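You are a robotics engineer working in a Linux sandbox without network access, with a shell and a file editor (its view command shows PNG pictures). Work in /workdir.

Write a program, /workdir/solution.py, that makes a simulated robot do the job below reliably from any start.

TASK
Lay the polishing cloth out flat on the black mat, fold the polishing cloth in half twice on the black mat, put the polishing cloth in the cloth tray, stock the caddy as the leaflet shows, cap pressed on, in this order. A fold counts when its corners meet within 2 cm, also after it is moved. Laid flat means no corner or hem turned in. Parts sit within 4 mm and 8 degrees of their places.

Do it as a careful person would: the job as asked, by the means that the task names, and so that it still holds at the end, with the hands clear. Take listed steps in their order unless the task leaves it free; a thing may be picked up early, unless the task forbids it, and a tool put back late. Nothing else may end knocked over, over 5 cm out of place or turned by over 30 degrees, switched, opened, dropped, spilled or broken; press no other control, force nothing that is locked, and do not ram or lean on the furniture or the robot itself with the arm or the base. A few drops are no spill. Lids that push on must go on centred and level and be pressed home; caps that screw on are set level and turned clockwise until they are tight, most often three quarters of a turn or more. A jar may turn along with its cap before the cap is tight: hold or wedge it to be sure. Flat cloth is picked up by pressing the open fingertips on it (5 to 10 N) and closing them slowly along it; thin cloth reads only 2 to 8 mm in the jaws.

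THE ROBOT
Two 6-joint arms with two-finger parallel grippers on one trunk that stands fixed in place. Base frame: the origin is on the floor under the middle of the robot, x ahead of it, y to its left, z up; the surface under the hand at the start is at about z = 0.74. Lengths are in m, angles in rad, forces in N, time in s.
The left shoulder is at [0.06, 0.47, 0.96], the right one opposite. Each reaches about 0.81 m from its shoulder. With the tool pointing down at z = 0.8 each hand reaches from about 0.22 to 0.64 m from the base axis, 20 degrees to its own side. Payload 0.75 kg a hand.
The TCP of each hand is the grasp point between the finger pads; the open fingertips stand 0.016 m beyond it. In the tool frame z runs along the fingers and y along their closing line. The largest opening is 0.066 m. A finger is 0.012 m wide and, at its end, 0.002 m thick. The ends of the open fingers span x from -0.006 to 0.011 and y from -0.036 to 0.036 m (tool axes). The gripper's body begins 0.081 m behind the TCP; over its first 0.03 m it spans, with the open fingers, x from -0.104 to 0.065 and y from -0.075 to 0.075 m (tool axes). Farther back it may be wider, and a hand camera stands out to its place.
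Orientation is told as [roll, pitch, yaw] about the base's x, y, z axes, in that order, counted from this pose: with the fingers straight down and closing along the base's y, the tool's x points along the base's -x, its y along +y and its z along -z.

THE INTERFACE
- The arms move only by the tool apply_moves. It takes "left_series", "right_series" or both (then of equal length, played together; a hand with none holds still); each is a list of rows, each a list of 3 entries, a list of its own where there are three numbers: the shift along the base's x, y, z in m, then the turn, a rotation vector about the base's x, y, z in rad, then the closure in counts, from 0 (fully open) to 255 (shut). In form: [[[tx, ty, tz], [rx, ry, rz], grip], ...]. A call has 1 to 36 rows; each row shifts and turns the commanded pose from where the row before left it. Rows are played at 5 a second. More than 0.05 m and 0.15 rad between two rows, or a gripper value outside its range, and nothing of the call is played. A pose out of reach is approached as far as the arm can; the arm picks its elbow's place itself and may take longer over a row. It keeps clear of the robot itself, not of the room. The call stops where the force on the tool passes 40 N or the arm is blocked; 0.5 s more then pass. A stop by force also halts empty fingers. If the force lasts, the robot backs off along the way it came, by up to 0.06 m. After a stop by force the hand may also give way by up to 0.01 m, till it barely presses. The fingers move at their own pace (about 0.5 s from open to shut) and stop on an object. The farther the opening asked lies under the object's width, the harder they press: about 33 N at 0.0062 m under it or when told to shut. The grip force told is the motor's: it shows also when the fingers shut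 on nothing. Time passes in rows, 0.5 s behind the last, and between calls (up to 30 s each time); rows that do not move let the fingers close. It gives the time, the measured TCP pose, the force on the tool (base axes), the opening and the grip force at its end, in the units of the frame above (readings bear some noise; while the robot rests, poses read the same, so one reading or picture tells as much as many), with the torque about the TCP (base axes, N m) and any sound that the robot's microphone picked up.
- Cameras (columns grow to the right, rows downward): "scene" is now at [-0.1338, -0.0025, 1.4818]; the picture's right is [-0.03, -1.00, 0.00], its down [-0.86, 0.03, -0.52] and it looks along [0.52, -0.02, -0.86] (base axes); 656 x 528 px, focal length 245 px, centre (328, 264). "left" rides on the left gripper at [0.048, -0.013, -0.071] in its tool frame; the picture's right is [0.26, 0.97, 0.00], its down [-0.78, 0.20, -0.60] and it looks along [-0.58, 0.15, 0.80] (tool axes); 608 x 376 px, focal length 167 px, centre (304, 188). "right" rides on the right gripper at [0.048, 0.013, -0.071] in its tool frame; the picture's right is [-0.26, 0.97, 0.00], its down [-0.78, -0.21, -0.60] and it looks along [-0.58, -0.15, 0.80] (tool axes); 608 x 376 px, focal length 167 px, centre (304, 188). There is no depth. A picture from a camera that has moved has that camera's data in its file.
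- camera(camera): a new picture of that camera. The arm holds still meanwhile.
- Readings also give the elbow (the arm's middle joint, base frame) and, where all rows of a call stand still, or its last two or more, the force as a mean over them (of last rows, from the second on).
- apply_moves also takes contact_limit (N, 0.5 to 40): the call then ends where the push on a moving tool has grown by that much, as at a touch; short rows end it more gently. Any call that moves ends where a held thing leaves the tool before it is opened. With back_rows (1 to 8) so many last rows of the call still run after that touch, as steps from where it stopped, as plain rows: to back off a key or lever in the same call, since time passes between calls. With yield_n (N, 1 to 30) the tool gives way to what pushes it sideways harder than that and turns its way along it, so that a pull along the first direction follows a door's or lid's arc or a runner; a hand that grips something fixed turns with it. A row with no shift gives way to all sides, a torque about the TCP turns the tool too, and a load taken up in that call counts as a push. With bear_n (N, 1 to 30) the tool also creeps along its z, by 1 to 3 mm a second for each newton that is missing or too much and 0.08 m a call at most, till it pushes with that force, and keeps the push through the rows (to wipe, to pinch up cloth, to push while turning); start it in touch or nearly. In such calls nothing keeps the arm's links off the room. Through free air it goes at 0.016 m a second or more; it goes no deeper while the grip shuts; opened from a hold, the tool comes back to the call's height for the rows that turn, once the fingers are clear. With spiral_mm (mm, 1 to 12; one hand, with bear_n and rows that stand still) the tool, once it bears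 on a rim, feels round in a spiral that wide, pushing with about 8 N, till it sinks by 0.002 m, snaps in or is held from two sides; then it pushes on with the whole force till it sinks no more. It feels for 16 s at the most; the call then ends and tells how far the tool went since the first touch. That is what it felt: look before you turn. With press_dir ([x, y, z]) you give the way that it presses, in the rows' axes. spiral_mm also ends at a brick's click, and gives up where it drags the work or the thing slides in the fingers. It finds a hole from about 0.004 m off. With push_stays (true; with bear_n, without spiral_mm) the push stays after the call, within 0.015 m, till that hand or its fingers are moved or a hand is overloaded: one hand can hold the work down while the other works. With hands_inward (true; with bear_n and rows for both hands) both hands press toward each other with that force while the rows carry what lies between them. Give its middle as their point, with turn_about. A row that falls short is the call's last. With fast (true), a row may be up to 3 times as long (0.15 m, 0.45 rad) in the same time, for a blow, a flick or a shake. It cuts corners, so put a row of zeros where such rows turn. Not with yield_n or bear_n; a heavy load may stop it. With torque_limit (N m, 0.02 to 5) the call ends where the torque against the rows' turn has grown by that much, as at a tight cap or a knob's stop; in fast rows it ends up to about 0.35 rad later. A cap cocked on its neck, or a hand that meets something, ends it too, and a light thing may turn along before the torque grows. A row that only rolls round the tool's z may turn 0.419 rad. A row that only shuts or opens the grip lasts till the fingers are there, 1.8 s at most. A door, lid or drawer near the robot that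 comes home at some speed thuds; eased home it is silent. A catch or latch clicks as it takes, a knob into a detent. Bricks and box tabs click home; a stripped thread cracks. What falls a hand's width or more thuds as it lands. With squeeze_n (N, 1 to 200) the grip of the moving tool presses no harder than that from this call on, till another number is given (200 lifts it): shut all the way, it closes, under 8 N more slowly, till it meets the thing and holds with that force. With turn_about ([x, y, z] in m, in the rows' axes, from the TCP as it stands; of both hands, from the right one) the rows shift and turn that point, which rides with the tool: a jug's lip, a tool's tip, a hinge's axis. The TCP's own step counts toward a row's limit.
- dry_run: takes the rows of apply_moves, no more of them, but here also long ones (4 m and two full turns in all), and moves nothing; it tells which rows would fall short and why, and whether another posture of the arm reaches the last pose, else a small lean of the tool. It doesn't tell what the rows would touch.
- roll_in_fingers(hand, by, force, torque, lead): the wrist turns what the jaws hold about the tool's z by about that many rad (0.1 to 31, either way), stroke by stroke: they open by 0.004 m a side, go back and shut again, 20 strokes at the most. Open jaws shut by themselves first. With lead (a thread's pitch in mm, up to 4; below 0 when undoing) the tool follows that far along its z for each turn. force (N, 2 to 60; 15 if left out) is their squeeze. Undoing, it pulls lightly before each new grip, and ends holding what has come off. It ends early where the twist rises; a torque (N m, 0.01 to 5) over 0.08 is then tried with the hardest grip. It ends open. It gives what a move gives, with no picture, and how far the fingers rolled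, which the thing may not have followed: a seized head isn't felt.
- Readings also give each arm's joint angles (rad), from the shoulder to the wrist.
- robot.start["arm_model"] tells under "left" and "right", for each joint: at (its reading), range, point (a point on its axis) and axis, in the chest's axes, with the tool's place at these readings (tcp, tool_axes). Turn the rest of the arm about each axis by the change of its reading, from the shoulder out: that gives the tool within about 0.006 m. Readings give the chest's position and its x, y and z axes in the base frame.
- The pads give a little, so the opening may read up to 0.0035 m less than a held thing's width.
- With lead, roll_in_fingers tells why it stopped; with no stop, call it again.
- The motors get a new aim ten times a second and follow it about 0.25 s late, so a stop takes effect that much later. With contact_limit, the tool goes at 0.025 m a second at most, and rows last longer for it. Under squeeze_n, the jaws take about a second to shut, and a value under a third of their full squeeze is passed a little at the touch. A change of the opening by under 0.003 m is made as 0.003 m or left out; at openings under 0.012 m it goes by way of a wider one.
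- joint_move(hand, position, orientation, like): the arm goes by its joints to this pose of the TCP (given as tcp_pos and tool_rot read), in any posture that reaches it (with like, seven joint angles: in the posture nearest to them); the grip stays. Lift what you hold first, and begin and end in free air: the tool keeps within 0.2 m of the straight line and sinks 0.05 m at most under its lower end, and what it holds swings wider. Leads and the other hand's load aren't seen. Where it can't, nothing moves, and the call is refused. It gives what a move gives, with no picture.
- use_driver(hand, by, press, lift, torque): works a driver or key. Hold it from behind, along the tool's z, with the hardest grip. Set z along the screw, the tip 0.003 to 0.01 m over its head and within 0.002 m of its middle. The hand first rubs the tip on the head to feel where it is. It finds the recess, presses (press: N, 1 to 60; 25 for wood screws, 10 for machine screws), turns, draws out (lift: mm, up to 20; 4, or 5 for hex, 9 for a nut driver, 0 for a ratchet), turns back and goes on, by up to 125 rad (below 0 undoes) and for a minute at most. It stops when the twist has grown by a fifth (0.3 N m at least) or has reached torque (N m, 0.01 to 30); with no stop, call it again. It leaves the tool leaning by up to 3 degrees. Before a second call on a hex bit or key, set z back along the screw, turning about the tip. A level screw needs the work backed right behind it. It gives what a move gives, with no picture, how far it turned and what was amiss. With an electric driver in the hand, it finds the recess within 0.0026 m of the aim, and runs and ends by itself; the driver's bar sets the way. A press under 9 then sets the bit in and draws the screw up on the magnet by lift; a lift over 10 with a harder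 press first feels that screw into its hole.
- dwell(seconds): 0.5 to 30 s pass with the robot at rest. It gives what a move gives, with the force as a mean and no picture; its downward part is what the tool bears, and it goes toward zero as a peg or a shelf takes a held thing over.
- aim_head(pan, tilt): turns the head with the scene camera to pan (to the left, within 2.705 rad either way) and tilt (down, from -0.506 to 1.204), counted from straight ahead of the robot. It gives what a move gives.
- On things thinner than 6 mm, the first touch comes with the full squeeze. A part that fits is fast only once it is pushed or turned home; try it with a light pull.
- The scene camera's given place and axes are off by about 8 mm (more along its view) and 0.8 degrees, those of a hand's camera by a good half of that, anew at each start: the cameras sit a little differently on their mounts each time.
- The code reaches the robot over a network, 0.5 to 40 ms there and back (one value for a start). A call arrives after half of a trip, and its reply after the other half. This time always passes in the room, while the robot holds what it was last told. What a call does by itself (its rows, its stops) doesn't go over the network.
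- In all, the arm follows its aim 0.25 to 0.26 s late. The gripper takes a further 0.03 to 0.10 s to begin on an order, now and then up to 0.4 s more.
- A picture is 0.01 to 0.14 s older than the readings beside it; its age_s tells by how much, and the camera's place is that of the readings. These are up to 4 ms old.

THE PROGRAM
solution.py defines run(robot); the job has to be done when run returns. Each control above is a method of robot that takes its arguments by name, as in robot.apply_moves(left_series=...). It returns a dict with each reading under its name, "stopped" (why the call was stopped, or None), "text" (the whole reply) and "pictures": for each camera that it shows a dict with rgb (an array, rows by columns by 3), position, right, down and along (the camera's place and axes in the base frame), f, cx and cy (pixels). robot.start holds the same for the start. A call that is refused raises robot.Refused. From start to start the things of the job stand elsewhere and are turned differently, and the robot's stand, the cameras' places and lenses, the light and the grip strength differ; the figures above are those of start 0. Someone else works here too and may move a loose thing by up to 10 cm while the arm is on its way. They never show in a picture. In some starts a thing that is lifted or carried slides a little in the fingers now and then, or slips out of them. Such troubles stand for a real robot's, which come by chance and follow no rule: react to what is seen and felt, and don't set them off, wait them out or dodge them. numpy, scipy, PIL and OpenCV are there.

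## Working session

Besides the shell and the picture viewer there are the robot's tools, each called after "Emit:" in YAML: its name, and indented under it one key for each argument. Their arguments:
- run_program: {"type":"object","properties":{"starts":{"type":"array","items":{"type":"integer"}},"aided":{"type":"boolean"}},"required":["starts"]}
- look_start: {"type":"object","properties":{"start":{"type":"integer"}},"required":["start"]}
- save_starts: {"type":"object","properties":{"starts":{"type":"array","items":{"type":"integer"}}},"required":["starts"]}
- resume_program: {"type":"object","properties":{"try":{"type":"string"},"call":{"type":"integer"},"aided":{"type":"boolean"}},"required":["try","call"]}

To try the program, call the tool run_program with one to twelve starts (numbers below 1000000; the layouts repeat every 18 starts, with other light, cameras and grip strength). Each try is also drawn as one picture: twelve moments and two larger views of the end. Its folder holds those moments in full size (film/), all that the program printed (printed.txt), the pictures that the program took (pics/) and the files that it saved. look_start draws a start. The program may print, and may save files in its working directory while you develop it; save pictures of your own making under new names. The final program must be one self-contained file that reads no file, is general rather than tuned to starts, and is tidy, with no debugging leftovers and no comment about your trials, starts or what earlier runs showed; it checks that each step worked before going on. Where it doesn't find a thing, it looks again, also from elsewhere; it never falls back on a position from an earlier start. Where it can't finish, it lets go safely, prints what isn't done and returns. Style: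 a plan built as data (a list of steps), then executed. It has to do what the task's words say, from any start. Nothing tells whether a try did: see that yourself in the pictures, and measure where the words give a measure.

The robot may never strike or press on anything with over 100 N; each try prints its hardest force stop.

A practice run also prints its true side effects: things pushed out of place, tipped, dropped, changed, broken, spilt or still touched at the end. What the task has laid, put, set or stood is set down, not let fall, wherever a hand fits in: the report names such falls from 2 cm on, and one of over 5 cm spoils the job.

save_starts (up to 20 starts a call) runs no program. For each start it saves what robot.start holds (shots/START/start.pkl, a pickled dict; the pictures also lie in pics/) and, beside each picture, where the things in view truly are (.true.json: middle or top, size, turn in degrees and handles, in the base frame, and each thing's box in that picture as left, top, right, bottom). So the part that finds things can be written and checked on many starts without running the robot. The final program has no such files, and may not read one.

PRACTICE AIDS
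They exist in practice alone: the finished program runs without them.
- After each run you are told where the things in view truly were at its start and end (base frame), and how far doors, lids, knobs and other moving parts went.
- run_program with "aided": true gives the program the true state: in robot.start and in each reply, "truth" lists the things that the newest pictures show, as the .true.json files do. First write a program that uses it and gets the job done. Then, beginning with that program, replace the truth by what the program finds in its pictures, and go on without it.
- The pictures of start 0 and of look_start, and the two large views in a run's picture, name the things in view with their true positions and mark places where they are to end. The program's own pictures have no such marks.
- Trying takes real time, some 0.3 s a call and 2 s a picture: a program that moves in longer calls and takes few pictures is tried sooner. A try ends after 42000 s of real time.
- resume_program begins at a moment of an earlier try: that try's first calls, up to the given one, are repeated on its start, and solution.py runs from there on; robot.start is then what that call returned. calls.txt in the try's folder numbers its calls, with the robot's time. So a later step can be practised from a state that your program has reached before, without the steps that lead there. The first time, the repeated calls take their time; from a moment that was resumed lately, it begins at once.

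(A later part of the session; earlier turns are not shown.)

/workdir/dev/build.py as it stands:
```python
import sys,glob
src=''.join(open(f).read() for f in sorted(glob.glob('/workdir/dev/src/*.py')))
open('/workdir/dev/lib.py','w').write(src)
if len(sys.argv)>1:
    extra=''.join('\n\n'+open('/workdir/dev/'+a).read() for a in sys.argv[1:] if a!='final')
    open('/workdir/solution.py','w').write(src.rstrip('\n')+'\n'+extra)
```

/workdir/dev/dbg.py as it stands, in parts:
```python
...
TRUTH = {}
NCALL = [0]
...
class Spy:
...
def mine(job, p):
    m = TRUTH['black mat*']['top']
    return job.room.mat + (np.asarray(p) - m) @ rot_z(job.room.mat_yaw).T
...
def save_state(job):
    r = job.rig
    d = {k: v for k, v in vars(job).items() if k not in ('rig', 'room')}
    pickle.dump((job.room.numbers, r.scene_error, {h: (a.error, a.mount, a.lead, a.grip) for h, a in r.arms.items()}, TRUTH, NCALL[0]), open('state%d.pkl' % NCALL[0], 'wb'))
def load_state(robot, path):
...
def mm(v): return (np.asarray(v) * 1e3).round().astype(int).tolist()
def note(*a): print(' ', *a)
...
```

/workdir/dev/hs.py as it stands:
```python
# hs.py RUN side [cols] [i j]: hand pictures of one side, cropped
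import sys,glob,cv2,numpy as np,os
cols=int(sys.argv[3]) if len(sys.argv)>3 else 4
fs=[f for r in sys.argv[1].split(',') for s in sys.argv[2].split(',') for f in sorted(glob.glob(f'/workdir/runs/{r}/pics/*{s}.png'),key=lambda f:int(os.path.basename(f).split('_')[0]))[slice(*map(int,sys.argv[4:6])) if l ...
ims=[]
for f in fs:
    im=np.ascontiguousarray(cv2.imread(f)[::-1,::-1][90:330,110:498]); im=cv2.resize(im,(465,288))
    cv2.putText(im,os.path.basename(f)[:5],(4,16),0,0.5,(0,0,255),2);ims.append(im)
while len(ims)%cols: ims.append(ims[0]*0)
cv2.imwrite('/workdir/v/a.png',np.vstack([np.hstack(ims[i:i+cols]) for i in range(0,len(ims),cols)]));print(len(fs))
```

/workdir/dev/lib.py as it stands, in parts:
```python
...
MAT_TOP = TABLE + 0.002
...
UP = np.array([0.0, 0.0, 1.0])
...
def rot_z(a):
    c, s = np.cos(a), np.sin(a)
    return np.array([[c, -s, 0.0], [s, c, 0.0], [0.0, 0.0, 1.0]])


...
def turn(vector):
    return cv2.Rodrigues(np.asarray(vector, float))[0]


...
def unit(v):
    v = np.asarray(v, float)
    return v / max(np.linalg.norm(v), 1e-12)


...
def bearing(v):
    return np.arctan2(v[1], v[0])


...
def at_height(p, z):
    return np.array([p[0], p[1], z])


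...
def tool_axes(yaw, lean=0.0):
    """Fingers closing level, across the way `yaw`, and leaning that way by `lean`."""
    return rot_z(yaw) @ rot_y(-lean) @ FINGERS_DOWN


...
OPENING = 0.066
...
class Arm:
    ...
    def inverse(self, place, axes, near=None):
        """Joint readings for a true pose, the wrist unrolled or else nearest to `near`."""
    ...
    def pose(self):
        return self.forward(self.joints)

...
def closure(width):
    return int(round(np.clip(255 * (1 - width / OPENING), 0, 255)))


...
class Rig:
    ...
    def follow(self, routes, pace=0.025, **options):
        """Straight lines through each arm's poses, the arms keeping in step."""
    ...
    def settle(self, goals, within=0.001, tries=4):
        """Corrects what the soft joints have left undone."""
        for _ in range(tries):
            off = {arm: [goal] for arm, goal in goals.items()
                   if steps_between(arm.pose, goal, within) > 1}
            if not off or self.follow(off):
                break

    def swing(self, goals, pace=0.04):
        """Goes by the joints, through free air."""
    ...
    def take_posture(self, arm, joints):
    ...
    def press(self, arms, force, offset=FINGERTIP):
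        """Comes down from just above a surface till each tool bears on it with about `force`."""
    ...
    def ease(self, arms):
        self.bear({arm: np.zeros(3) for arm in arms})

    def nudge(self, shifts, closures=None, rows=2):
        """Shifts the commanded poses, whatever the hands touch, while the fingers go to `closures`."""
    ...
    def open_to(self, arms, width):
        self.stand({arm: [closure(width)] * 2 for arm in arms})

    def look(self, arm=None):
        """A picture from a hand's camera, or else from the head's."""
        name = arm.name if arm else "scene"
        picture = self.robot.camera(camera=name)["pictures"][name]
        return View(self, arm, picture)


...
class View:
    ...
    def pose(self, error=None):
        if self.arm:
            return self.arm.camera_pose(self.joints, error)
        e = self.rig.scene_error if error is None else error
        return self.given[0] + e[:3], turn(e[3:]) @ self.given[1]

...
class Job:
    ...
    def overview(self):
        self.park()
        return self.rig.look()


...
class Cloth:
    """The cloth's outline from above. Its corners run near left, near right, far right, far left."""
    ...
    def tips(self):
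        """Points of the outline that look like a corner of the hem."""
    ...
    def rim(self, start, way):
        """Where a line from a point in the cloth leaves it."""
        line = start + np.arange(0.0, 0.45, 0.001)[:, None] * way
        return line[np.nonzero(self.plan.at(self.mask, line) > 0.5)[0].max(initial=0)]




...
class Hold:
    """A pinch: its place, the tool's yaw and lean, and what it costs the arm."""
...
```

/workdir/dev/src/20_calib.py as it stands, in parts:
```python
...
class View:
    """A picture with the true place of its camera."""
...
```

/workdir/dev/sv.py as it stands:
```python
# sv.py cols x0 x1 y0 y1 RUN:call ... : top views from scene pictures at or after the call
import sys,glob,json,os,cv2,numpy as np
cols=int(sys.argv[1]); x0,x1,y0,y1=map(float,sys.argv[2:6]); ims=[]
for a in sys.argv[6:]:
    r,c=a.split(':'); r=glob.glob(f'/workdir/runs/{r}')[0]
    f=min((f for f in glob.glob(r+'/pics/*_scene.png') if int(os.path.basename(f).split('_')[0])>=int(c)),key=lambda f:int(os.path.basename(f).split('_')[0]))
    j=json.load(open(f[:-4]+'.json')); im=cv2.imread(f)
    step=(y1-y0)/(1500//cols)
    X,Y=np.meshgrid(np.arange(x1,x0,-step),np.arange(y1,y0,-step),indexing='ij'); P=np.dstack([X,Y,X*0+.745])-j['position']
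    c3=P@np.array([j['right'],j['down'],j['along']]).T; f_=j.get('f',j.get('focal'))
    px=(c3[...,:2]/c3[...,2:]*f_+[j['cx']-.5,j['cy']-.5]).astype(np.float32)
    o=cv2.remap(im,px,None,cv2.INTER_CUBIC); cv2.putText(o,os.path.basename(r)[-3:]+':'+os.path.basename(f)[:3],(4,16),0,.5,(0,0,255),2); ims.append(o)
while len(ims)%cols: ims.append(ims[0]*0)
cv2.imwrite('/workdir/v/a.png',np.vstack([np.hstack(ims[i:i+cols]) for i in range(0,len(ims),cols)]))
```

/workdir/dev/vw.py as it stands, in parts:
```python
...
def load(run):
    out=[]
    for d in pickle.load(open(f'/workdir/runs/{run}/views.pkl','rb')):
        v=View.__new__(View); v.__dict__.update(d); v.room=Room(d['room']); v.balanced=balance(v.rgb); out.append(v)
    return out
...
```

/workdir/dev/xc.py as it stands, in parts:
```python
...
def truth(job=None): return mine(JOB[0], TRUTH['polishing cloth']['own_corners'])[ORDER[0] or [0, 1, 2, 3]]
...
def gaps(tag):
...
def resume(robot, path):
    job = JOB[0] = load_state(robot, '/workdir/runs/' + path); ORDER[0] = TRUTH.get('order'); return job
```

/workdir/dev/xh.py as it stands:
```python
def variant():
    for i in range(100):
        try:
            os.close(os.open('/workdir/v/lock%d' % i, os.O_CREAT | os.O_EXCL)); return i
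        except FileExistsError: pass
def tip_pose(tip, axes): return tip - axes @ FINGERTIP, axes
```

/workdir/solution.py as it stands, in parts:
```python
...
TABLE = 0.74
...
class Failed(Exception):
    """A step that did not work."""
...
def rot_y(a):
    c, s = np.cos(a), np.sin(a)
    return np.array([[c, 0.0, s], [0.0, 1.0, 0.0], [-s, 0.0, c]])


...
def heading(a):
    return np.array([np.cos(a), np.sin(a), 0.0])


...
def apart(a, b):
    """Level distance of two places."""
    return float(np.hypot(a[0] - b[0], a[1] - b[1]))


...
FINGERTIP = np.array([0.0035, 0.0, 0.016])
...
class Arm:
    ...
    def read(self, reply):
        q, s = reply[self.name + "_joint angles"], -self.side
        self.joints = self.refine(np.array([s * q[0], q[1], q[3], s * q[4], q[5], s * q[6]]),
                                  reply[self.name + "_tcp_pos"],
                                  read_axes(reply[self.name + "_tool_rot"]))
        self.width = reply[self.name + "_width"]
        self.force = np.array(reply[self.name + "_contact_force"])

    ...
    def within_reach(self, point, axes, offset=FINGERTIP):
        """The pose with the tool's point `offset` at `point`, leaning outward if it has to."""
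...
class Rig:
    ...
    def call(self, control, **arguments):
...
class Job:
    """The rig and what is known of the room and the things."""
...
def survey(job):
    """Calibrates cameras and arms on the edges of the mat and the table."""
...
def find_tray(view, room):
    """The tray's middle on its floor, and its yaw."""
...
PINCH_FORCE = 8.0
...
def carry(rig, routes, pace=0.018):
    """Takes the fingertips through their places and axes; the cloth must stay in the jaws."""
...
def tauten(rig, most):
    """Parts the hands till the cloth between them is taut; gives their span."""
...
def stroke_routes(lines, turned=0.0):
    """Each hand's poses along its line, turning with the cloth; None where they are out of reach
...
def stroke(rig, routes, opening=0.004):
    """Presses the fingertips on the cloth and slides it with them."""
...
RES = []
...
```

```bash
cd /workdir; cat > dev/xf.py <<'E'
ROLLED = np.array([0.0, 0.0, 0.0, 1.5, 0.0, 0.0])
Q = dict(slope=.70, arch=.048, along=.042, inset=.045, insert=.018, op=.036, rlean=.58, first=False, top=.10, mid=.5, end=.8, endroll=2.9, drop=.013, rel=.016, pics=True, wedge=.03, rslope=.8)
def side_axes(inward, slope, roll, side):
    z = np.cos(slope) * inward - np.sin(slope) * UP; x = np.cross(UP, inward) * side
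    return np.stack([x, np.cross(z, x), z], 1) @ rot_z(-side * roll)
def snap(rig, tag, *arms):
    rig.look(); c = truth()
    if Q['pics']:
        for a in arms: rig.look(a)
    o = C0[0]; print(' ', tag, 'near low', mm(c[0] - o[0]), 'top', mm(c[3] - o[3]), 'far', mm(c[1] - o[1])[:2], mm(c[2] - o[2])[:2], 'w %.1f %.1f' % (rig.left.width * 1e3, rig.right.width * 1e3))
    return c
def face_grip(job, cloth):
    rig = job.rig; L, R = rig.left, rig.right; c = cloth.corners
    along = unit(at_height(c[3] - c[0], 0)); out = np.cross(UP, along)
    hem = at_height(cloth.rim(c[0] + Q['along'] * along - .03 * out, out), MAT_TOP)
    axes = side_axes(-out, Q['slope'], 0.0, 1); h = .0025 + Q['op'] / 2 * np.cos(Q['slope']) + .003 * np.cos(Q['slope'])
    tip = hem - Q['insert'] * out + h * UP
    L.grip = closure(Q['op']); R.grip = 0
    hold = Hold(R, hem - Q['inset'] * out + .003 * UP - .002 * along, bearing(out), Q['rlean'])
    rig.swing({R: hold.pose(.05)})
    rig.take_posture(L, L.inverse(*tip_pose(tip + .05 * out + .07 * UP, axes), ROLLED))
    low = {R: hold.pose(.006), L: tip_pose(tip + .04 * out + .004 * UP, axes)}
    rig.follow({a: [p] for a, p in low.items()}, .018); rig.settle(low, .0007, 4)
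    rig.press([R], 8.0)
    rig.nudge({R: (OPENING - Q['arch']) / 2 * along * .5}, closure(Q['arch']), 5); rig.open_to([R], Q['arch'])
    snap(rig, 'arch', L, R)
    for d in (.022, 0.0):
        goal = {L: tip_pose(tip + d * out, axes)}; rig.follow({L: [goal[L]]}, .008); rig.settle(goal, .001, 2)
    print('  L tip off', mm(L.tip - tip), 'force', L.force)
    snap(rig, 'in', L, R)
    if Q['first']: rig.ease([R]); rig.nudge({R: .02 * UP})
    rig.nudge({L: 0 * UP}, 255, 5); rig.open_to([L], 0.0)
    snap(rig, 'shut', L, R)
    if not Q['first']: rig.ease([R])
    rig.follow({R: [(R.place + .05 * UP - .03 * out, R.pose[1])]}, .02)
    snap(rig, 'R off', L, R)
    return along, out
E
cat > dev/x43.py <<'E'
def main(robot):
    job = resume(robot, '092_start265/state128.pkl'); rig = job.rig; STAGE[0] = 'f2'
    cloth = Cloth(job.overview(), job.room, MAT_TOP + .004); C0[0] = truth(); print(mm(C0[0]), mm(cloth.corners))
    face_grip(job, cloth); save_state(job); print(NCALL)
E
python3 dev/build.py dbg.py xh.py xc.py xu.py xf.py x43.py
```

```text
(no output)
```

Emit:
resume_program:
  try: "092_start265"
  call: 128
  aided: true

```text
start 265: the program ran to its end; ended at 222 s after 36 calls; force stops 0; side effects: lens cloth is still touched; picture: runs/093_start265/film.png
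truly, at the start (base frame, m): polishing cloth middle [0.355, 0.367, 0.74], its own corners [[0.24, 0.557, 0.741], [0.191, 0.264, 0.702], [0.462, 0.185, 0.742], [0.533, 0.479, 0.741]], 100% lying open; black mat top [0.455, -0.05, 0.742], turned -90.0 degrees; cloth tray top [0.408, -0.308, 0.745], turned 87.0 degrees; cleaning caddy middle [0.537, 0.284, 0.756], turned -101.0 degrees; dropper bottle middle [0.512, -0.464, 0.78], turned 158.0 degrees; dust blower middle [0.656, -0.552, 0.797], turned 6.0 degrees; swab tube middle [0.441, -0.505, 0.78], turned -87.0 degrees; dropper cap middle [0.684, -0.435, 0.75], turned 91.0 degrees; cloth tray middle [0.408, -0.308, 0.753], turned 87.0 degrees
truly, at the end (base frame, m): polishing cloth middle [0.421, -0.017, 0.745], its own corners [[0.275, 0.06, 0.756], [0.569, 0.049, 0.743], [0.573, 0.048, 0.746], [0.279, 0.057, 0.761]], 51% lying open; black mat top [0.455, -0.05, 0.742], turned -90.0 degrees; cloth tray top [0.408, -0.308, 0.745], turned 87.0 degrees; cleaning caddy middle [0.537, 0.284, 0.756], turned -101.0 degrees; dropper bottle middle [0.512, -0.464, 0.78], turned 158.0 degrees; dust blower middle [0.656, -0.552, 0.797], turned 6.0 degrees; swab tube middle [0.441, -0.505, 0.78], turned -87.0 degrees; dropper cap middle [0.684, -0.435, 0.75], turned 91.0 degrees; cloth tray middle [0.408, -0.308, 0.753], turned 87.0 degrees
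[[274, 71, 743], [575, 55, 743], [579, 54, 746], [278, 68, 745]] [[271, 68, 746], [274, -74, 746], [572, -90, 746], [576, 55, 746]]
  arch near low [-4, -10, 0] top [-5, -9, 0] far [-9, 3] [-10, 3] w 36.1 46.7
  L tip off [0, -1, 0] force [-1.9  1.   1.2]
  in near low [-4, -10, 0] top [-5, -9, 0] far [-9, 3] [-10, 3] w 36.1 46.7
  shut near low [2, -8, 3] top [0, -7, 9] far [-10, 4] [-10, 4] w 2.7 46.7
  R off near low [-3, -7, 13] top [-3, -7, 16] far [-10, 4] [-10, 4] w 2.7 46.7
[164]
```

```bash
cd /workdir; python3 dev/hs.py 093_start265 left,right 4
```

```text
8
```

View /workdir/v/a.png

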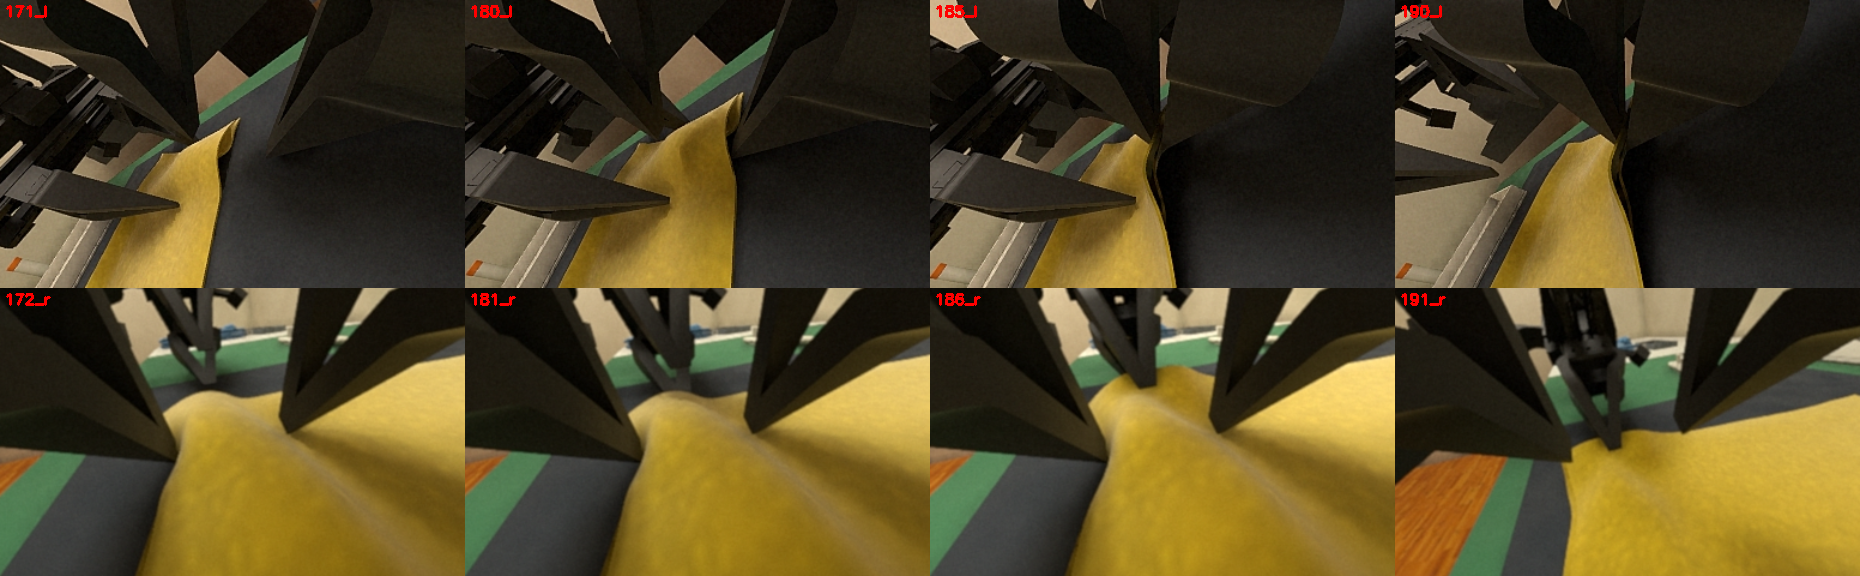

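```bash
cd /workdir
cat >> dev/xf.py <<'E'
def spine_grip(job, cloth, along, out):
    rig = job.rig; R = rig.right; c = cloth.corners; inner, outer = Q['wedge'], .012
    end = cloth.rim(c[1] + .03 * out + .03 * along, -along)
    nose = at_height(cloth.rim(end + Q['along'] * along, -out), MAT_TOP)
    axes = turn(np.cross(UP, -out) * np.arcsin(.002 / (inner + outer))) @ tool_axes(bearing(-along), .25)
    point = nose + (inner - outer) / 2 * out + .002 * UP
    R.grip = closure(inner + outer)
    rig.swing({R: tip_pose(point + .06 * UP, axes)})
    low = {R: tip_pose(point + .007 * UP, axes)}
    rig.follow({R: [low[R]]}, .018); rig.settle(low, .001, 3); rig.press(low, 8.0)
    snap(rig, 'R down', R)
    rig.nudge({R: Q.get('rshift', .014) * out}, 255, rows=7); rig.open_to([R], 0.0); rig.ease(low)
    snap(rig, 'R shut', R)
def flip(job, along, out):
    rig = job.rig; L, R = rig.left, rig.right; c = truth()
    far, near = (c[1] + c[2]) / 2, (c[0] + c[3]) / 2
    d = near - L.tip; goal = far + (d @ along) * along - (d @ out) * out
    shift = (goal - L.tip) * [1, 1, 0]; start = {a: a.pose for a in (L, R)}; tips = {a: a.tip for a in (L, R)}
    print('  d', mm([d @ along, d @ out]), 'shift', mm(shift), 'span', mm(L.tip - R.tip))
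    routes = {L: [], R: []}
    for ph in np.linspace(0, np.pi, 13)[1:]:
        s = (1 - np.cos(ph)) / 2; t = ph / np.pi
        for a in (L, R):
            z = tips[a][2] + t * (MAT_TOP + Q['drop'] - tips[a][2]) + Q['top'] * np.sin(ph) ** Q.get('pw', 1.0)
            slope = np.interp(t, [0, .4, .6, 1], [Q['slope'] if a is L else np.pi / 2, Q['mid'], Q['mid'], Q['end'] if a is L else Q['rslope']])
            axes = side_axes(-a.side * out, slope, np.interp(t, [0, .5, 1], [0, np.pi / 2, Q['endroll'] if a is L else np.pi]), a.side)
            if a is R: axes = turn(out * .25 * max(0, 1 - 3 * t)) @ axes
            routes[a].append(tip_pose(at_height(tips[a] + s * shift, z), axes))
    for k in range(0, 12, 3):
        stopped = rig.follow({a: r[k:k + 3] for a, r in routes.items()}, .018)
        snap(rig, 'k%d %s' % (k + 3, stopped), L, R); print('    ', L.joints[2:], R.joints[2:], mm(L.place - routes[L][k + 2][0]), mm(R.place - routes[R][k + 2][0]))
    rig.settle({a: r[-1] for a, r in routes.items()}, .001, 2)
    gaps(' held'); save_state(job); print(NCALL)
    rig.open_to([L, R], Q['rel'])
    rig.follow({a: [(a.place - .035 * a.pose[1][:, 2], a.pose[1])] for a in (L, R)}, .01)
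    snap(rig, 'out', L, R)
E
cat > dev/x43.py <<'E'
def main(robot):
    job = resume(robot, '093_start265/state164.pkl'); rig = job.rig; STAGE[0] = 'f2'
    import types, json, glob
    f = sorted(glob.glob('/workdir/runs/093_start265/pics/*_scene.png'), key=lambda f: int(os.path.basename(f).split('_')[0]))[-5]
    j = json.load(open(f[:-4] + '.json')); j = {k: np.array(v) for k, v in j.items()}; j['rgb'] = cv2.imread(f)[..., ::-1].copy(); j.setdefault('f', j.get('focal'))
    cloth = Cloth(View(rig, None, j), job.room, MAT_TOP + .004); c = cloth.corners; print(mm(c))
    C0[0] = np.array([[274, 71, 743], [575, 55, 743], [579, 54, 746], [278, 68, 745]]) / 1e3
    along = unit(at_height(c[3] - c[0], 0)); out = np.cross(UP, along)
    spine_grip(job, cloth, along, out); save_state(job); print(NCALL)
    flip(job, along, out); job.overview(); gaps('free'); save_state(job); print(NCALL)
E
python3 dev/build.py dbg.py xh.py xc.py xu.py xf.py x43.py; ls runs/093_start265/pics | tail -22; cat runs/093_start265/pics/17*scene.json; grep -n "class View" -A28 dev/src/20_calib.py
```

```text
171_left.json
171_left.png
172_right.json
172_right.png
179_scene.json
179_scene.png
180_left.json
180_left.png
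181_right.json
181_right.png
184_scene.json
184_scene.png
185_left.json
185_left.png
186_right.json
186_right.png
189_scene.json
189_scene.png
190_left.json
190_left.png
191_right.json
191_right.png
{"position": [-0.1282, 0.0, 1.488], "right": [-0.0005, -1.0, 0.0], "down": [-0.8121, 0.0004, -0.5835], "along": [0.5835, -0.0003, -0.8121], "f": 250.3, "cx": 328.0, "cy": 264.0, "age_s": 0.046}{"position": [-0.1282, -0.0001, 1.488], "right": [-0.0005, -1.0, 0.0], "down": [-0.8121, 0.0004, -0.5835], "along": [0.5835, -0.0003, -0.8121], "f": 250.3, "cx": 328.0, "cy": 264.0, "age_s": 0.046}6:class View:
7-    """A picture with the true place of its camera."""
8-
9-    def __init__(self, rig, arm, picture):
10-        self.rig, self.arm = rig, arm
11-        self.rgb = np.asarray(picture["rgb"])
12-        self.balanced = balance(self.rgb)
13-        self.f, self.centre = picture["f"], np.array([picture["cx"], picture["cy"]]) - 0.5
14-        self.given = np.asarray(picture["position"], float), picture_axes(picture)
15-        if arm:
16-            axes = self.given[1] @ arm.mount[1].T
17-            self.joints = arm.refine(arm.joints, self.given[0] - axes @ arm.mount[0], axes)
18-            self.width = arm.width
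19-        self.place, self.axes = self.pose()
20-
21-    def pose(self, error=None):
22-        if self.arm:
23-            return self.arm.camera_pose(self.joints, error)
24-        e = self.rig.scene_error if error is None else error
25-        return self.given[0] + e[:3], turn(e[3:]) @ self.given[1]
26-
27-    def pixels(self, points):
28-        c = (np.asarray(points) - self.place) @ self.axes
29-        return self.centre + self.f * c[..., :2] / np.maximum(c[..., 2:], 1e-3)
30-
31-    def rays(self, pixels):
32-        c = (np.asarray(pixels, float) - self.centre) / self.f
33-        return np.concatenate([c, np.ones_like(c[..., :1])], -1) @ self.axes.T
34-
```

Emit:
resume_program:
  try: "093_start265"
  call: 164
  aided: true

```text
start 265: the program ran to its end; ended at 254 s after 37 calls; force stops 0; side effects: none; picture: runs/094_start265/film.png
truly, at the start (base frame, m): polishing cloth middle [0.355, 0.367, 0.74], its own corners [[0.24, 0.557, 0.741], [0.191, 0.264, 0.702], [0.462, 0.185, 0.742], [0.533, 0.479, 0.741]], 100% lying open; black mat top [0.455, -0.05, 0.742], turned -90.0 degrees; cloth tray top [0.408, -0.308, 0.745], turned 87.0 degrees; cleaning caddy middle [0.537, 0.284, 0.756], turned -101.0 degrees; dropper bottle middle [0.512, -0.464, 0.78], turned 158.0 degrees; dust blower middle [0.656, -0.552, 0.797], turned 6.0 degrees; swab tube middle [0.441, -0.505, 0.78], turned -87.0 degrees; dropper cap middle [0.684, -0.435, 0.75], turned 91.0 degrees; cloth tray middle [0.408, -0.308, 0.753], turned 87.0 degrees
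truly, at the end (base frame, m): polishing cloth middle [0.494, -0.016, 0.747], its own corners [[0.56, 0.064, 0.746], [0.557, 0.053, 0.743], [0.56, 0.053, 0.746], [0.563, 0.063, 0.746]], 27% lying open; black mat top [0.455, -0.05, 0.742], turned -90.0 degrees; cloth tray top [0.408, -0.308, 0.745], turned 87.0 degrees; cleaning caddy middle [0.537, 0.284, 0.756], turned -101.0 degrees; dropper bottle middle [0.512, -0.464, 0.78], turned 158.0 degrees; dust blower middle [0.656, -0.552, 0.797], turned 6.0 degrees; swab tube middle [0.441, -0.505, 0.78], turned -87.0 degrees; dropper cap middle [0.684, -0.435, 0.75], turned 91.0 degrees; cloth tray middle [0.408, -0.308, 0.753], turned 87.0 degrees; leaflet middle [0.814, 0.087, 0.873], turned -91.0 degrees
[[271, 68, 746], [274, -74, 746], [572, -90, 746], [576, 55, 746]]
  R down near low [0, -7, 11] top [0, -8, 15] far [-11, 3] [-11, 4] w 2.3 41.4
  R shut near low [0, -5, 13] top [-2, -11, 20] far [-12, -1] [-12, 0] w 2.3 6.1
[178]
  d [-37, 12] shift [215, -4, 0] span [-2, 105, 12]
  k3 None near low [26, -26, 100] top [33, -27, 103] far [-16, 0] [-17, 0] w 2.3 2.3
     [ 2.0098  1.3599 -0.775  -0.007 ] [ 1.88    0.9172  0.5292 -2.2675] [-4, -1, -4] [-2, 4, 0]
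  k6 None near low [127, -39, 151] top [138, -32, 147] far [-16, 0] [-17, 0] w 2.3 2.3
     [ 1.7399  1.5573 -0.8993 -0.9937] [ 1.835   1.5667  0.7659 -2.2117] [1, -1, 2] [-2, 2, 0]
  k9 None near low [230, -60, 105] top [235, -34, 106] far [-15, 0] [-17, 0] w 2.3 2.3
     [ 1.3397  1.8667 -0.9509 -1.9525] [ 1.4667  1.2138  0.7894 -1.112 ] [0, -1, -2] [-1, 0, -2]
  k12 None near low [284, -51, 18] top [277, -26, 27] far [-15, 0] [-17, 0] w 2.3 2.3
     [ 1.0576  2.1664 -0.9423 -2.8571] [ 1.1829  0.8745  0.7817 -0.0386] [1, 2, 3] [0, -1, 0]
 held x -3 0 0 3 y -1 -24 13 12 worst 40
[196]
  out near low [282, 2, 3] top [281, 4, 1] far [-22, 7] [-23, 8] w 16.3 16.0
ERR Failed("a place is out of the left arm's reach") ['main:2166', 'overview:678', 'park:674', 'lift:653', 'follow:315']
```

```bash
cd /workdir; python3 dev/hs.py 094_start265 left,right 4; cp v/a.png v/b.png; ls runs/094_start265/pics/*scene.png | tail -8; python3 dev/sv.py 4 .22 .68 -.25 .2 094_start265:205 094_start265:215 094_start265:225 094_start265:236
```

```text
13
runs/094_start265/pics/204_scene.png
runs/094_start265/pics/209_scene.png
runs/094_start265/pics/212_scene.png
runs/094_start265/pics/216_scene.png
runs/094_start265/pics/220_scene.png
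runs/094_start265/pics/224_scene.png
runs/094_start265/pics/231_scene.pngTraceback (most recent call last):
  File "/workdir/dev/sv.py", line 6, in <module>
    f=min((f for f in glob.glob(r+'/pics/*_scene.png') if int(os.path.basename(f).split('_')[0])>=int(c)),key=lambda f:int(os.path.basename(f).split('_')[0]))
ValueError: min() iterable argument is empty
```

View /workdir/v/b.png

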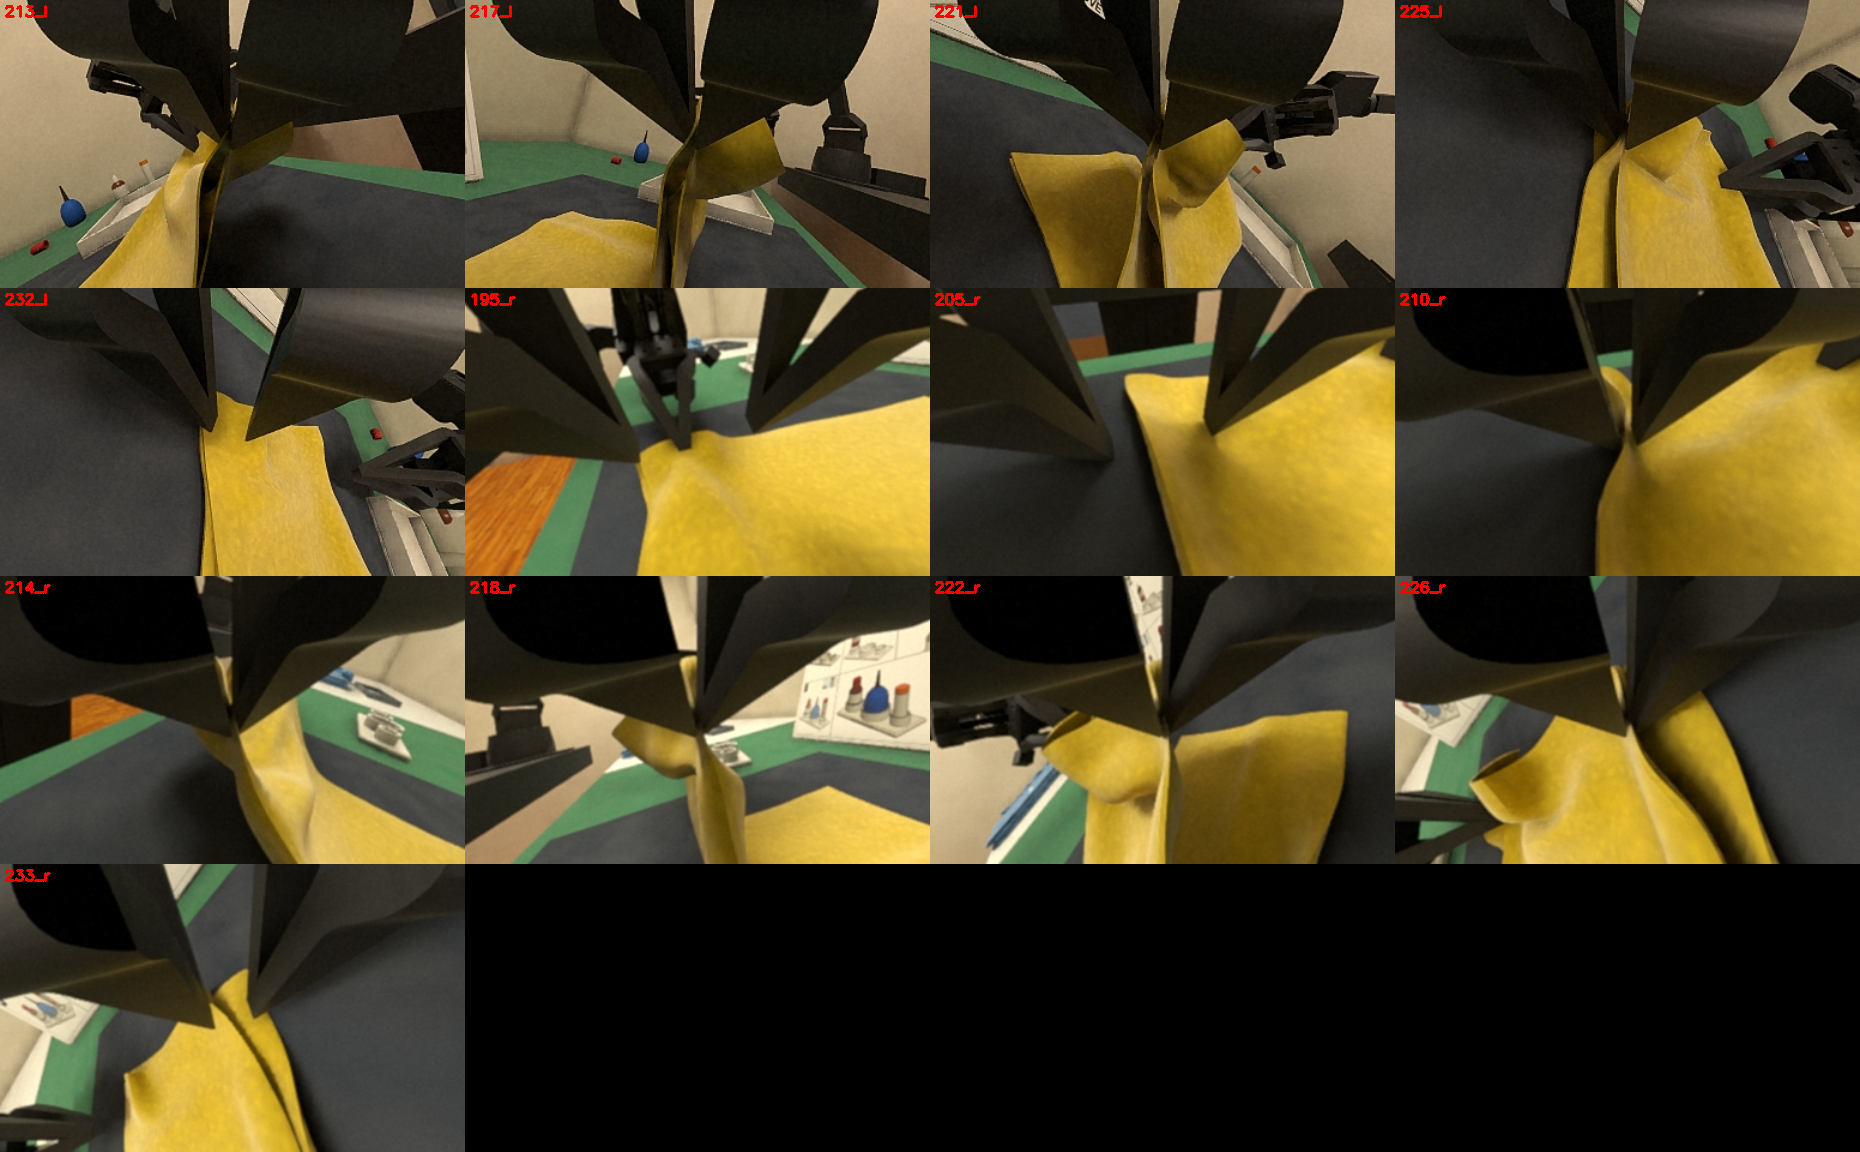

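```bash
cd /workdir
python3 dev/sv.py 3 .22 .68 -.25 .2 094_start265:194 094_start265:209 094_start265:231
```

```text
(no output)
```

View /workdir/v/a.png

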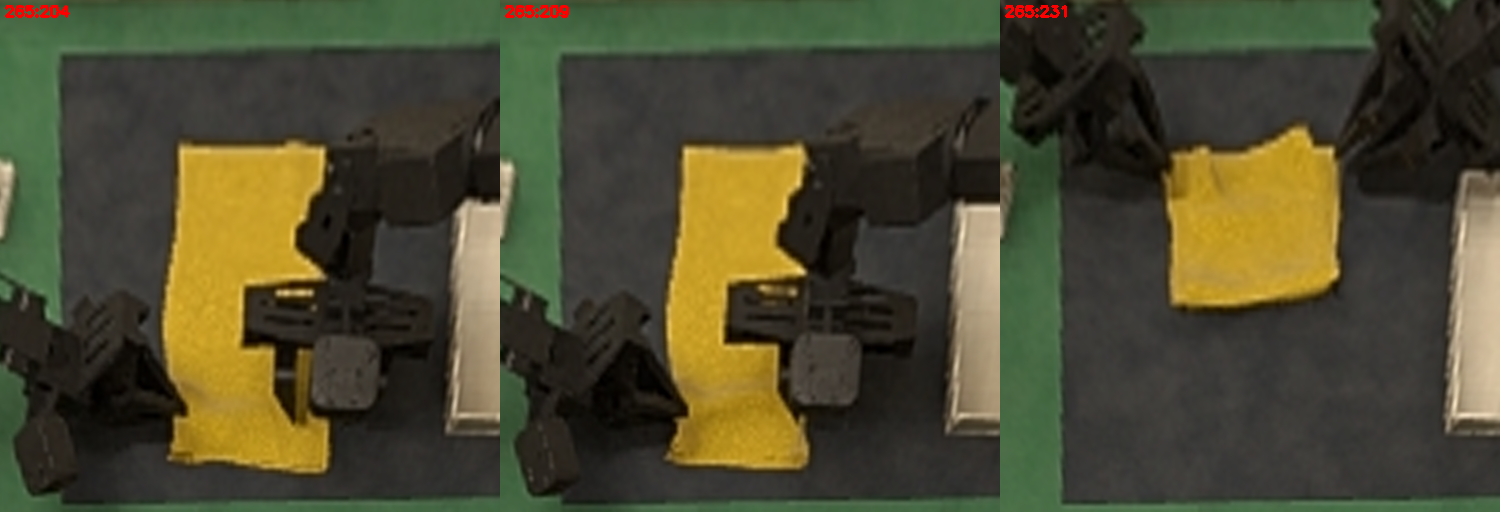

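```bash
cd /workdir; cp dev/src/45_fold.py dev/old/45_fold_hang.py; cat > dev/src/45_fold.py <<'E'
# ---------------------------------------------------------------- folding

RIDGE_OPENING = 0.043
RIDGE_WIDTH = 0.016
HANG_HEIGHT = 0.168
LAY_FROM = 0.56
# Way gone, height and tilt of the fingertips while hanging cloth is drawn down on the mat.
LAY = ((0.005, 0.150, 0.55), (0.06, 0.132, 0.50), (0.12, 0.112, 0.38), (0.17, 0.085, 0.22),
       (0.22, 0.048, 0.08), (0.26, 0.015, 0.0))
TWO_LAYERS = 0.0015
ROLLED_WRIST = np.array([0.0, 0.0, 0.0, 1.5, 0.0, 0.0])
Q = dict(slope=.70, arch=.048, along=.042, inset=.045, insert=.018, op=.036, top=.10, mid=.5, end=.8, endroll=2.9, drop=.013, rel=.016,
         wedge=.03, rslope=.8, rshift=.014, pull=0.0, dx=-.005, dy=-.005, ralong=.042, pw=1.0, outup=0.0)


def tip_pose(tip, axes):
    return tip - axes @ FINGERTIP, axes


def come_down(rig, poses, force=PINCH_FORCE):
    """Brings the fingertips to their poses just above the cloth, and presses them on it."""
    rig.follow({arm: [pose] for arm, pose in poses.items()}, 0.018)
    rig.settle(poses, 0.0007, 4)
    rig.press(poses, force)


def close_slowly(rig, shifts, width, rows):
    rig.nudge(shifts, closure(width), rows)
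    rig.open_to(shifts, width)


def raise_ridge(rig, cloth):
    """Both hands gather a ridge on the line that halves the cloth between its near and its far edge."""
    holds = []
    for arm in rig.arms.values():
        out = arm.side * cloth.leftward
        point = cloth.rim(cloth.centre, out) - 0.022 * out
        point = (cloth.rim(point, cloth.ahead) + cloth.rim(point, -cloth.ahead)) / 2
        holds.append(Hold(arm, point, bearing(-out), 0.35))
        arm.grip = closure(RIDGE_OPENING)
    rig.swing({h.arm: (h.pose(0.05)[0] + [0.0, 0.02 * h.arm.side, 0.0], h.pose()[1]) for h in holds})
    come_down(rig, {hold.arm: hold.pose(0.007) for hold in holds})
    for width in (RIDGE_WIDTH, 0.0):
        close_slowly(rig, {hold.arm: 0 * UP for hold in holds}, width, 7)
        rig.ease(rig.arms.values())
    return holds


def hang_and_lay(rig, holds):
    """Lifts the ridge till both halves hang, and draws them down on each other toward the robot."""
    middle = (rig.left.tip + rig.right.tip) / 2
    spokes = [(hold.arm.tip - middle) * [1, 1, 0] for hold in holds]

    def go(stations, pace):
        carry(rig, {hold.arm: [(np.array([x, middle[1], MAT_TOP + height]) + spoke, rot_y(-tilt) @ hold.pose()[1])
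                               for x, height, tilt in stations] for hold, spoke in zip(holds, spokes)}, pace)

    go([(middle[0], HANG_HEIGHT, 0.0)], 0.02)
    span = tauten(rig, apart(*spokes) + 0.006)
    spokes = [span / 2 * unit(spoke) for spoke in spokes]
    go([(LAY_FROM, HANG_HEIGHT, LAY[0][2])], 0.02)
    rig.call("dwell", seconds=1.0)
    go([(LAY_FROM - gone, height, tilt) for gone, height, tilt in LAY], 0.015)
    rig.open_to(rig.arms.values(), 0.03)


def fold_once(job):
    hang_and_lay(job.rig, raise_ridge(job.rig, Cloth(job.overview(), job.room)))


def turn_strip(job):
    """Slides the halved cloth round by a quarter turn, its hems to the left, and draws it taut."""
    cloth, mat = Cloth(job.overview(), job.room, MAT_TOP + 0.004), job.room.mat
    start, goal = at_height(cloth.centre, MAT_TOP), np.array([mat[0] - 0.005, max(mat[1] + 0.02, -0.04), MAT_TOP])
    spokes, turned = np.array([[0.02, 0.12, 0.0], [0.03, -0.11, 0.0]]), np.pi / 2 - cloth.yaw
    routes = stroke_routes({
        arm: [start + s * (goal - start) + rot_z(cloth.yaw + s * (turned + 0.03)) @ spoke * (1 + 0.05 * s)
              for s in np.linspace(0, 1, 10)] for arm, spoke in zip(job.rig.arms.values(), spokes)}, turned)
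    if not routes:
        raise Failed("the halved cloth is out of reach")
    stroke(job.rig, routes)


def side_axes(arm, inward, slope, roll=0.0):
    """Fingers that point inward and down by `slope`, one above the other, then rolled."""
    z, x = np.cos(slope) * inward - np.sin(slope) * UP, arm.side * np.cross(UP, inward)
    return np.stack([x, np.cross(z, x), z], 1) @ rot_z(-arm.side * roll)


def take_hems(rig, strip, along):
    """The right hand arches both layers near the strip's end; the left one reaches in under the arch."""
    left, right, out = rig.left, rig.right, np.cross(UP, along)
    hem = at_height(strip.rim(strip.corners[0] + Q['along'] * along - 0.03 * out, out), MAT_TOP)
    axes = side_axes(left, -out, Q['slope'])
    tip = hem - Q['insert'] * out + (0.0025 + (Q['op'] / 2 + 0.003) * np.cos(Q['slope'])) * UP
    arch = Hold(right, hem - Q['inset'] * out - 0.002 * along + 0.003 * UP, bearing(out), 0.58)
    left.grip, right.grip = closure(Q['op']), 0
    rig.swing({right: arch.pose(0.05)})
    rig.take_posture(left, left.inverse(*tip_pose(tip + 0.05 * out + 0.07 * UP, axes), ROLLED_WRIST))
    rig.follow({left: [tip_pose(tip + 0.04 * out + 0.004 * UP, axes)]}, 0.018)
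    come_down(rig, {right: arch.pose(0.006)})
    close_slowly(rig, {right: (OPENING - Q['arch']) / 4 * along}, Q['arch'], 5)
    for pose in (tip_pose(tip + 0.022 * out, axes), tip_pose(tip, axes)):
        rig.follow({left: [pose]}, 0.008)
        rig.settle({left: pose}, 0.001, 2)
    close_slowly(rig, {left: 0 * UP}, 0.0, 5)
    rig.ease([right])
    rig.follow({right: [(right.place + 0.05 * UP - 0.03 * out, right.pose[1])]}, 0.02)


def scoop_fold(rig, arm, nose, out, axes, thick, inner, shift=0.0):
    """One fingertip presses on the layers behind a fold, the other scoops the fold up."""
    outer = 0.012
    axes = turn(np.cross(UP, out) * np.arcsin(0.6 * thick / (inner + outer))) @ axes
    point = at_height(nose + (outer - inner) / 2 * out, MAT_TOP + 0.7 * thick)
    arm.grip = closure(inner + outer)
    rig.swing({arm: tip_pose(point + 0.06 * UP, axes)})
    come_down(rig, {arm: tip_pose(point + 0.007 * UP, axes)})
    close_slowly(rig, {arm: -shift * out}, 0.0, 7)
    rig.ease([arm])


def take_spine(rig, strip, along):
    out = np.cross(along, UP)
    end = strip.rim(strip.corners[1] + 0.03 * (along - out), -along)
    scoop_fold(rig, rig.right, strip.rim(end + Q['ralong'] * along, out), out, tool_axes(bearing(-along), 0.25),
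               0.003, Q['wedge'], Q['rshift'])


def turn_over(rig, along, shift):
    """Both hands take the strip's end over in an arc, rolling with it."""
    out, routes = np.cross(UP, along), {}
    for arm, first, last, roll in ((rig.left, Q['slope'], Q['end'], Q['endroll']), (rig.right, np.pi / 2, Q['rslope'], np.pi)):
        routes[arm] = []
        for t in np.linspace(0, 1, 13)[1:]:
            height = arm.tip[2] + t * (MAT_TOP + Q['drop'] - arm.tip[2]) + Q['top'] * np.sin(np.pi * t) ** Q['pw']
            axes = side_axes(arm, -arm.side * out, np.interp(t, [0, 0.4, 0.6, 1], [first, Q['mid'], Q['mid'], last]),
                             np.interp(t, [0, 0.5, 1], [0, np.pi / 2, roll]))
            tip = at_height(arm.tip + (1 - np.cos(np.pi * t)) / 2 * shift, height)
            if arm is rig.right:
                axes, tip = turn(0.25 * max(0, 1 - 3 * t) * out) @ axes, tip - min(1, 3 * t) * Q['pull'] * out
            routes[arm].append(tip_pose(tip, axes))
    for k in range(0, 12, 3):
        stopped = rig.follow({arm: route[k:k + 3] for arm, route in routes.items()}, 0.018)
        if stopped: note('stopped', stopped[:60])
        k == 3 and probe(rig, 'mid')
    rig.settle({arm: route[-1] for arm, route in routes.items()}, 0.001, 2)


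def draw_out(rig):
    """Opens the jaws a little and draws the fingers out from between the layers."""
    rig.open_to(rig.arms.values(), Q['rel'])
    rig.follow({arm: [(arm.place - 0.045 * arm.pose[1][:, 2] + Q['outup'] * UP, arm.pose[1])] for arm in rig.arms.values()}, 0.01)
    rig.follow({arm: [(arm.place + [-0.04, 0.02 * arm.side, 0.09], arm.pose[1] @ rot_z(0.6 * arm.side))]
                for arm in rig.arms.values()})


def fold_again(job):
    rig = job.rig
    strip = Cloth(job.overview(), job.room, MAT_TOP + 0.004)
    along = unit(at_height(strip.corners[3] - strip.corners[0], 0.0))
    out = np.cross(UP, along)
    probe(rig, 'before', strip.corners)
    take_hems(rig, strip, along); probe(rig, 'hems')
    take_spine(rig, strip, along)
    held = Cloth(rig.look(), job.room, MAT_TOP + 0.004)
    goal = held.corners[3] - (Q['along'] - Q['dx']) * along - (Q['insert'] - Q['dy']) * out
    probe(rig, 'spine', held.corners)
    turn_over(rig, along, (goal - rig.left.tip) * [1, 1, 0]); probe(rig, 'held')
    draw_out(rig)


def face_tray(job):
    """Twists the folded cloth round under the open fingertips, its last fold toward the tray."""
    arm, view = job.rig.right, job.overview()
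    cloth = Cloth(view, job.room, MAT_TOP + 0.008)
    tray, yaw = find_tray(view, job.room)
    start, way = at_height(cloth.centre, MAT_TOP + 0.005), heading(yaw + np.pi / 2)
    goal = at_height(tray + (job.room.mat[1] + 0.07 - tray[1]) / way[1] * way, start[2])
    turned = yaw + np.pi / 2 - cloth.yaw
    stroke(job.rig, {arm: [arm.within_reach(start + s * (goal - start), tool_axes(yaw + 0.7 + (s - 1) * turned))
                           for s in np.linspace(0, 1, 8)]}, OPENING)


def put_in_tray(job):
    """Grips the last fold and draws the cloth over the tray's rim, so that its layers never hang apart."""
    rig, arm = job.rig, job.rig.right
    view = job.overview()
    cloth = Cloth(view, job.room, MAT_TOP + 0.008)
    tray, yaw = find_tray(view, job.room)
    scoop_fold(rig, arm, cloth.rim(cloth.centre, -cloth.leftward), -cloth.leftward, tool_axes(cloth.yaw), 0.0046, 0.034)
    probe(rig, 'picked')
    axes, way = tool_axes(yaw), heading(yaw - np.pi / 2)
    carry(rig, {arm: [(at_height(arm.tip + 0.04 * way, TABLE + 0.045), axes)]
                + [(tray + gone * way + height * UP, axes) for gone, height in ((-0.04, 0.041), (0.03, 0.02), (0.072, 0.016))]}, 0.015)
    rig.open_to([arm], 0.024)


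E
cat > dev/xc.py <<'E'
def report(job, cl, on_mat): pass
QUIET = []; W = [0]; JOB = [None]; ORDER = [None]; C0 = [None]; STAGE = ['']; RES = []; LINE = []; PICS = [True]
X, Y = np.eye(3)[:2]
def record(**k): RES.append(k); pickle.dump(RES, open('res.pkl', 'wb'))
def truth(job=None): return mine(JOB[0], TRUTH['polishing cloth']['own_corners'])[ORDER[0] or [0, 1, 2, 3]]
def set_order():
    """nl, nr, fr, fl of the flat cloth"""
    ORDER[0] = None; c = truth(); m = c.mean(0)
    ORDER[0] = [int(np.argmax((c - m) @ d)) for d in ([-1, 1, 0], [-1, -1, 0], [1, -1, 0], [1, 1, 0])]; TRUTH['order'] = ORDER[0]
def gaps(tag):
    c = truth()
    if STAGE[0] in ('f1', 'turn'): LINE.append('%s %d,%d' % (tag, *mm([apart(c[3], c[0]), apart(c[2], c[1])])))
    else:
        c = c[[1, 2, 3, 0]]; d = c - c[0]
        if STAGE[0] in ('face', 'tray'): d = d @ rot_z(np.pi / 2)
        W[0] = mm(max(np.linalg.norm(a - b) for a in c for b in c))
        LINE.append('%s x %d %d %d y %d %d %d W%d' % (tag, *mm(d[1:, 0]), *mm(d[1:, 1]), W[0]))
def probe(rig, tag, extra=None):
    rig.look(); L, R = rig.left, rig.right
    record(stage=STAGE[0], tag=tag, c=truth(), L=L.tip, R=R.tip, w=(L.width, R.width), extra=extra, call=NCALL[0], Q=dict(Q))
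    if tag in ('held', 'mid') and PICS[0]: rig.look(L); rig.look(R)
    if tag == 'spine': LINE.append('w %.1f %.1f' % (L.width * 1e3, R.width * 1e3))
def stage(job, name, step):
    STAGE[0] = name; step(job); view = job.overview()
    if name == 'flat': set_order()
    elif name not in QUIET: gaps('%s@%d' % (name, NCALL[0]))
    record(stage=name, tag='end', c=truth(), call=NCALL[0]); save_state(job)
def resume(robot, path):
    job = JOB[0] = load_state(robot, '/workdir/runs/' + path); ORDER[0] = TRUTH.get('order'); return job
E
sed -i 's/^def tip_pose.*$//' dev/xh.py
cat > dev/x44.py <<'E'
VARS = [{}, dict(pull=.008), dict(along=.036, ralong=.036), dict(rel=.026, drop=.019), dict(insert=.012, wedge=.022, rshift=.01), dict(mid=.25, slope=.65)]
def main(robot):
    V = variant() % len(VARS); Q.update(VARS[V]); LINE.append(str(VARS[V])); QUIET.append('f1')
    try:
        job = JOB[0] = Job(Spy(robot)); survey(job)
        for name, step in (('flat', lay_flat), ('f1', fold_once), ('turn', turn_strip), ('f2', fold_again), ('face', face_tray), ('tray', put_in_tray)): stage(job, name, step)
    finally: print(' | '.join(LINE))
E
rm -f v/lock*; python3 dev/build.py dbg.py xh.py xc.py x44.py; python3 -c "
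import ast;ast.parse(open('solution.py').read())"; grep -n "P\[" solution.py | head
```

```text
(no output)
```

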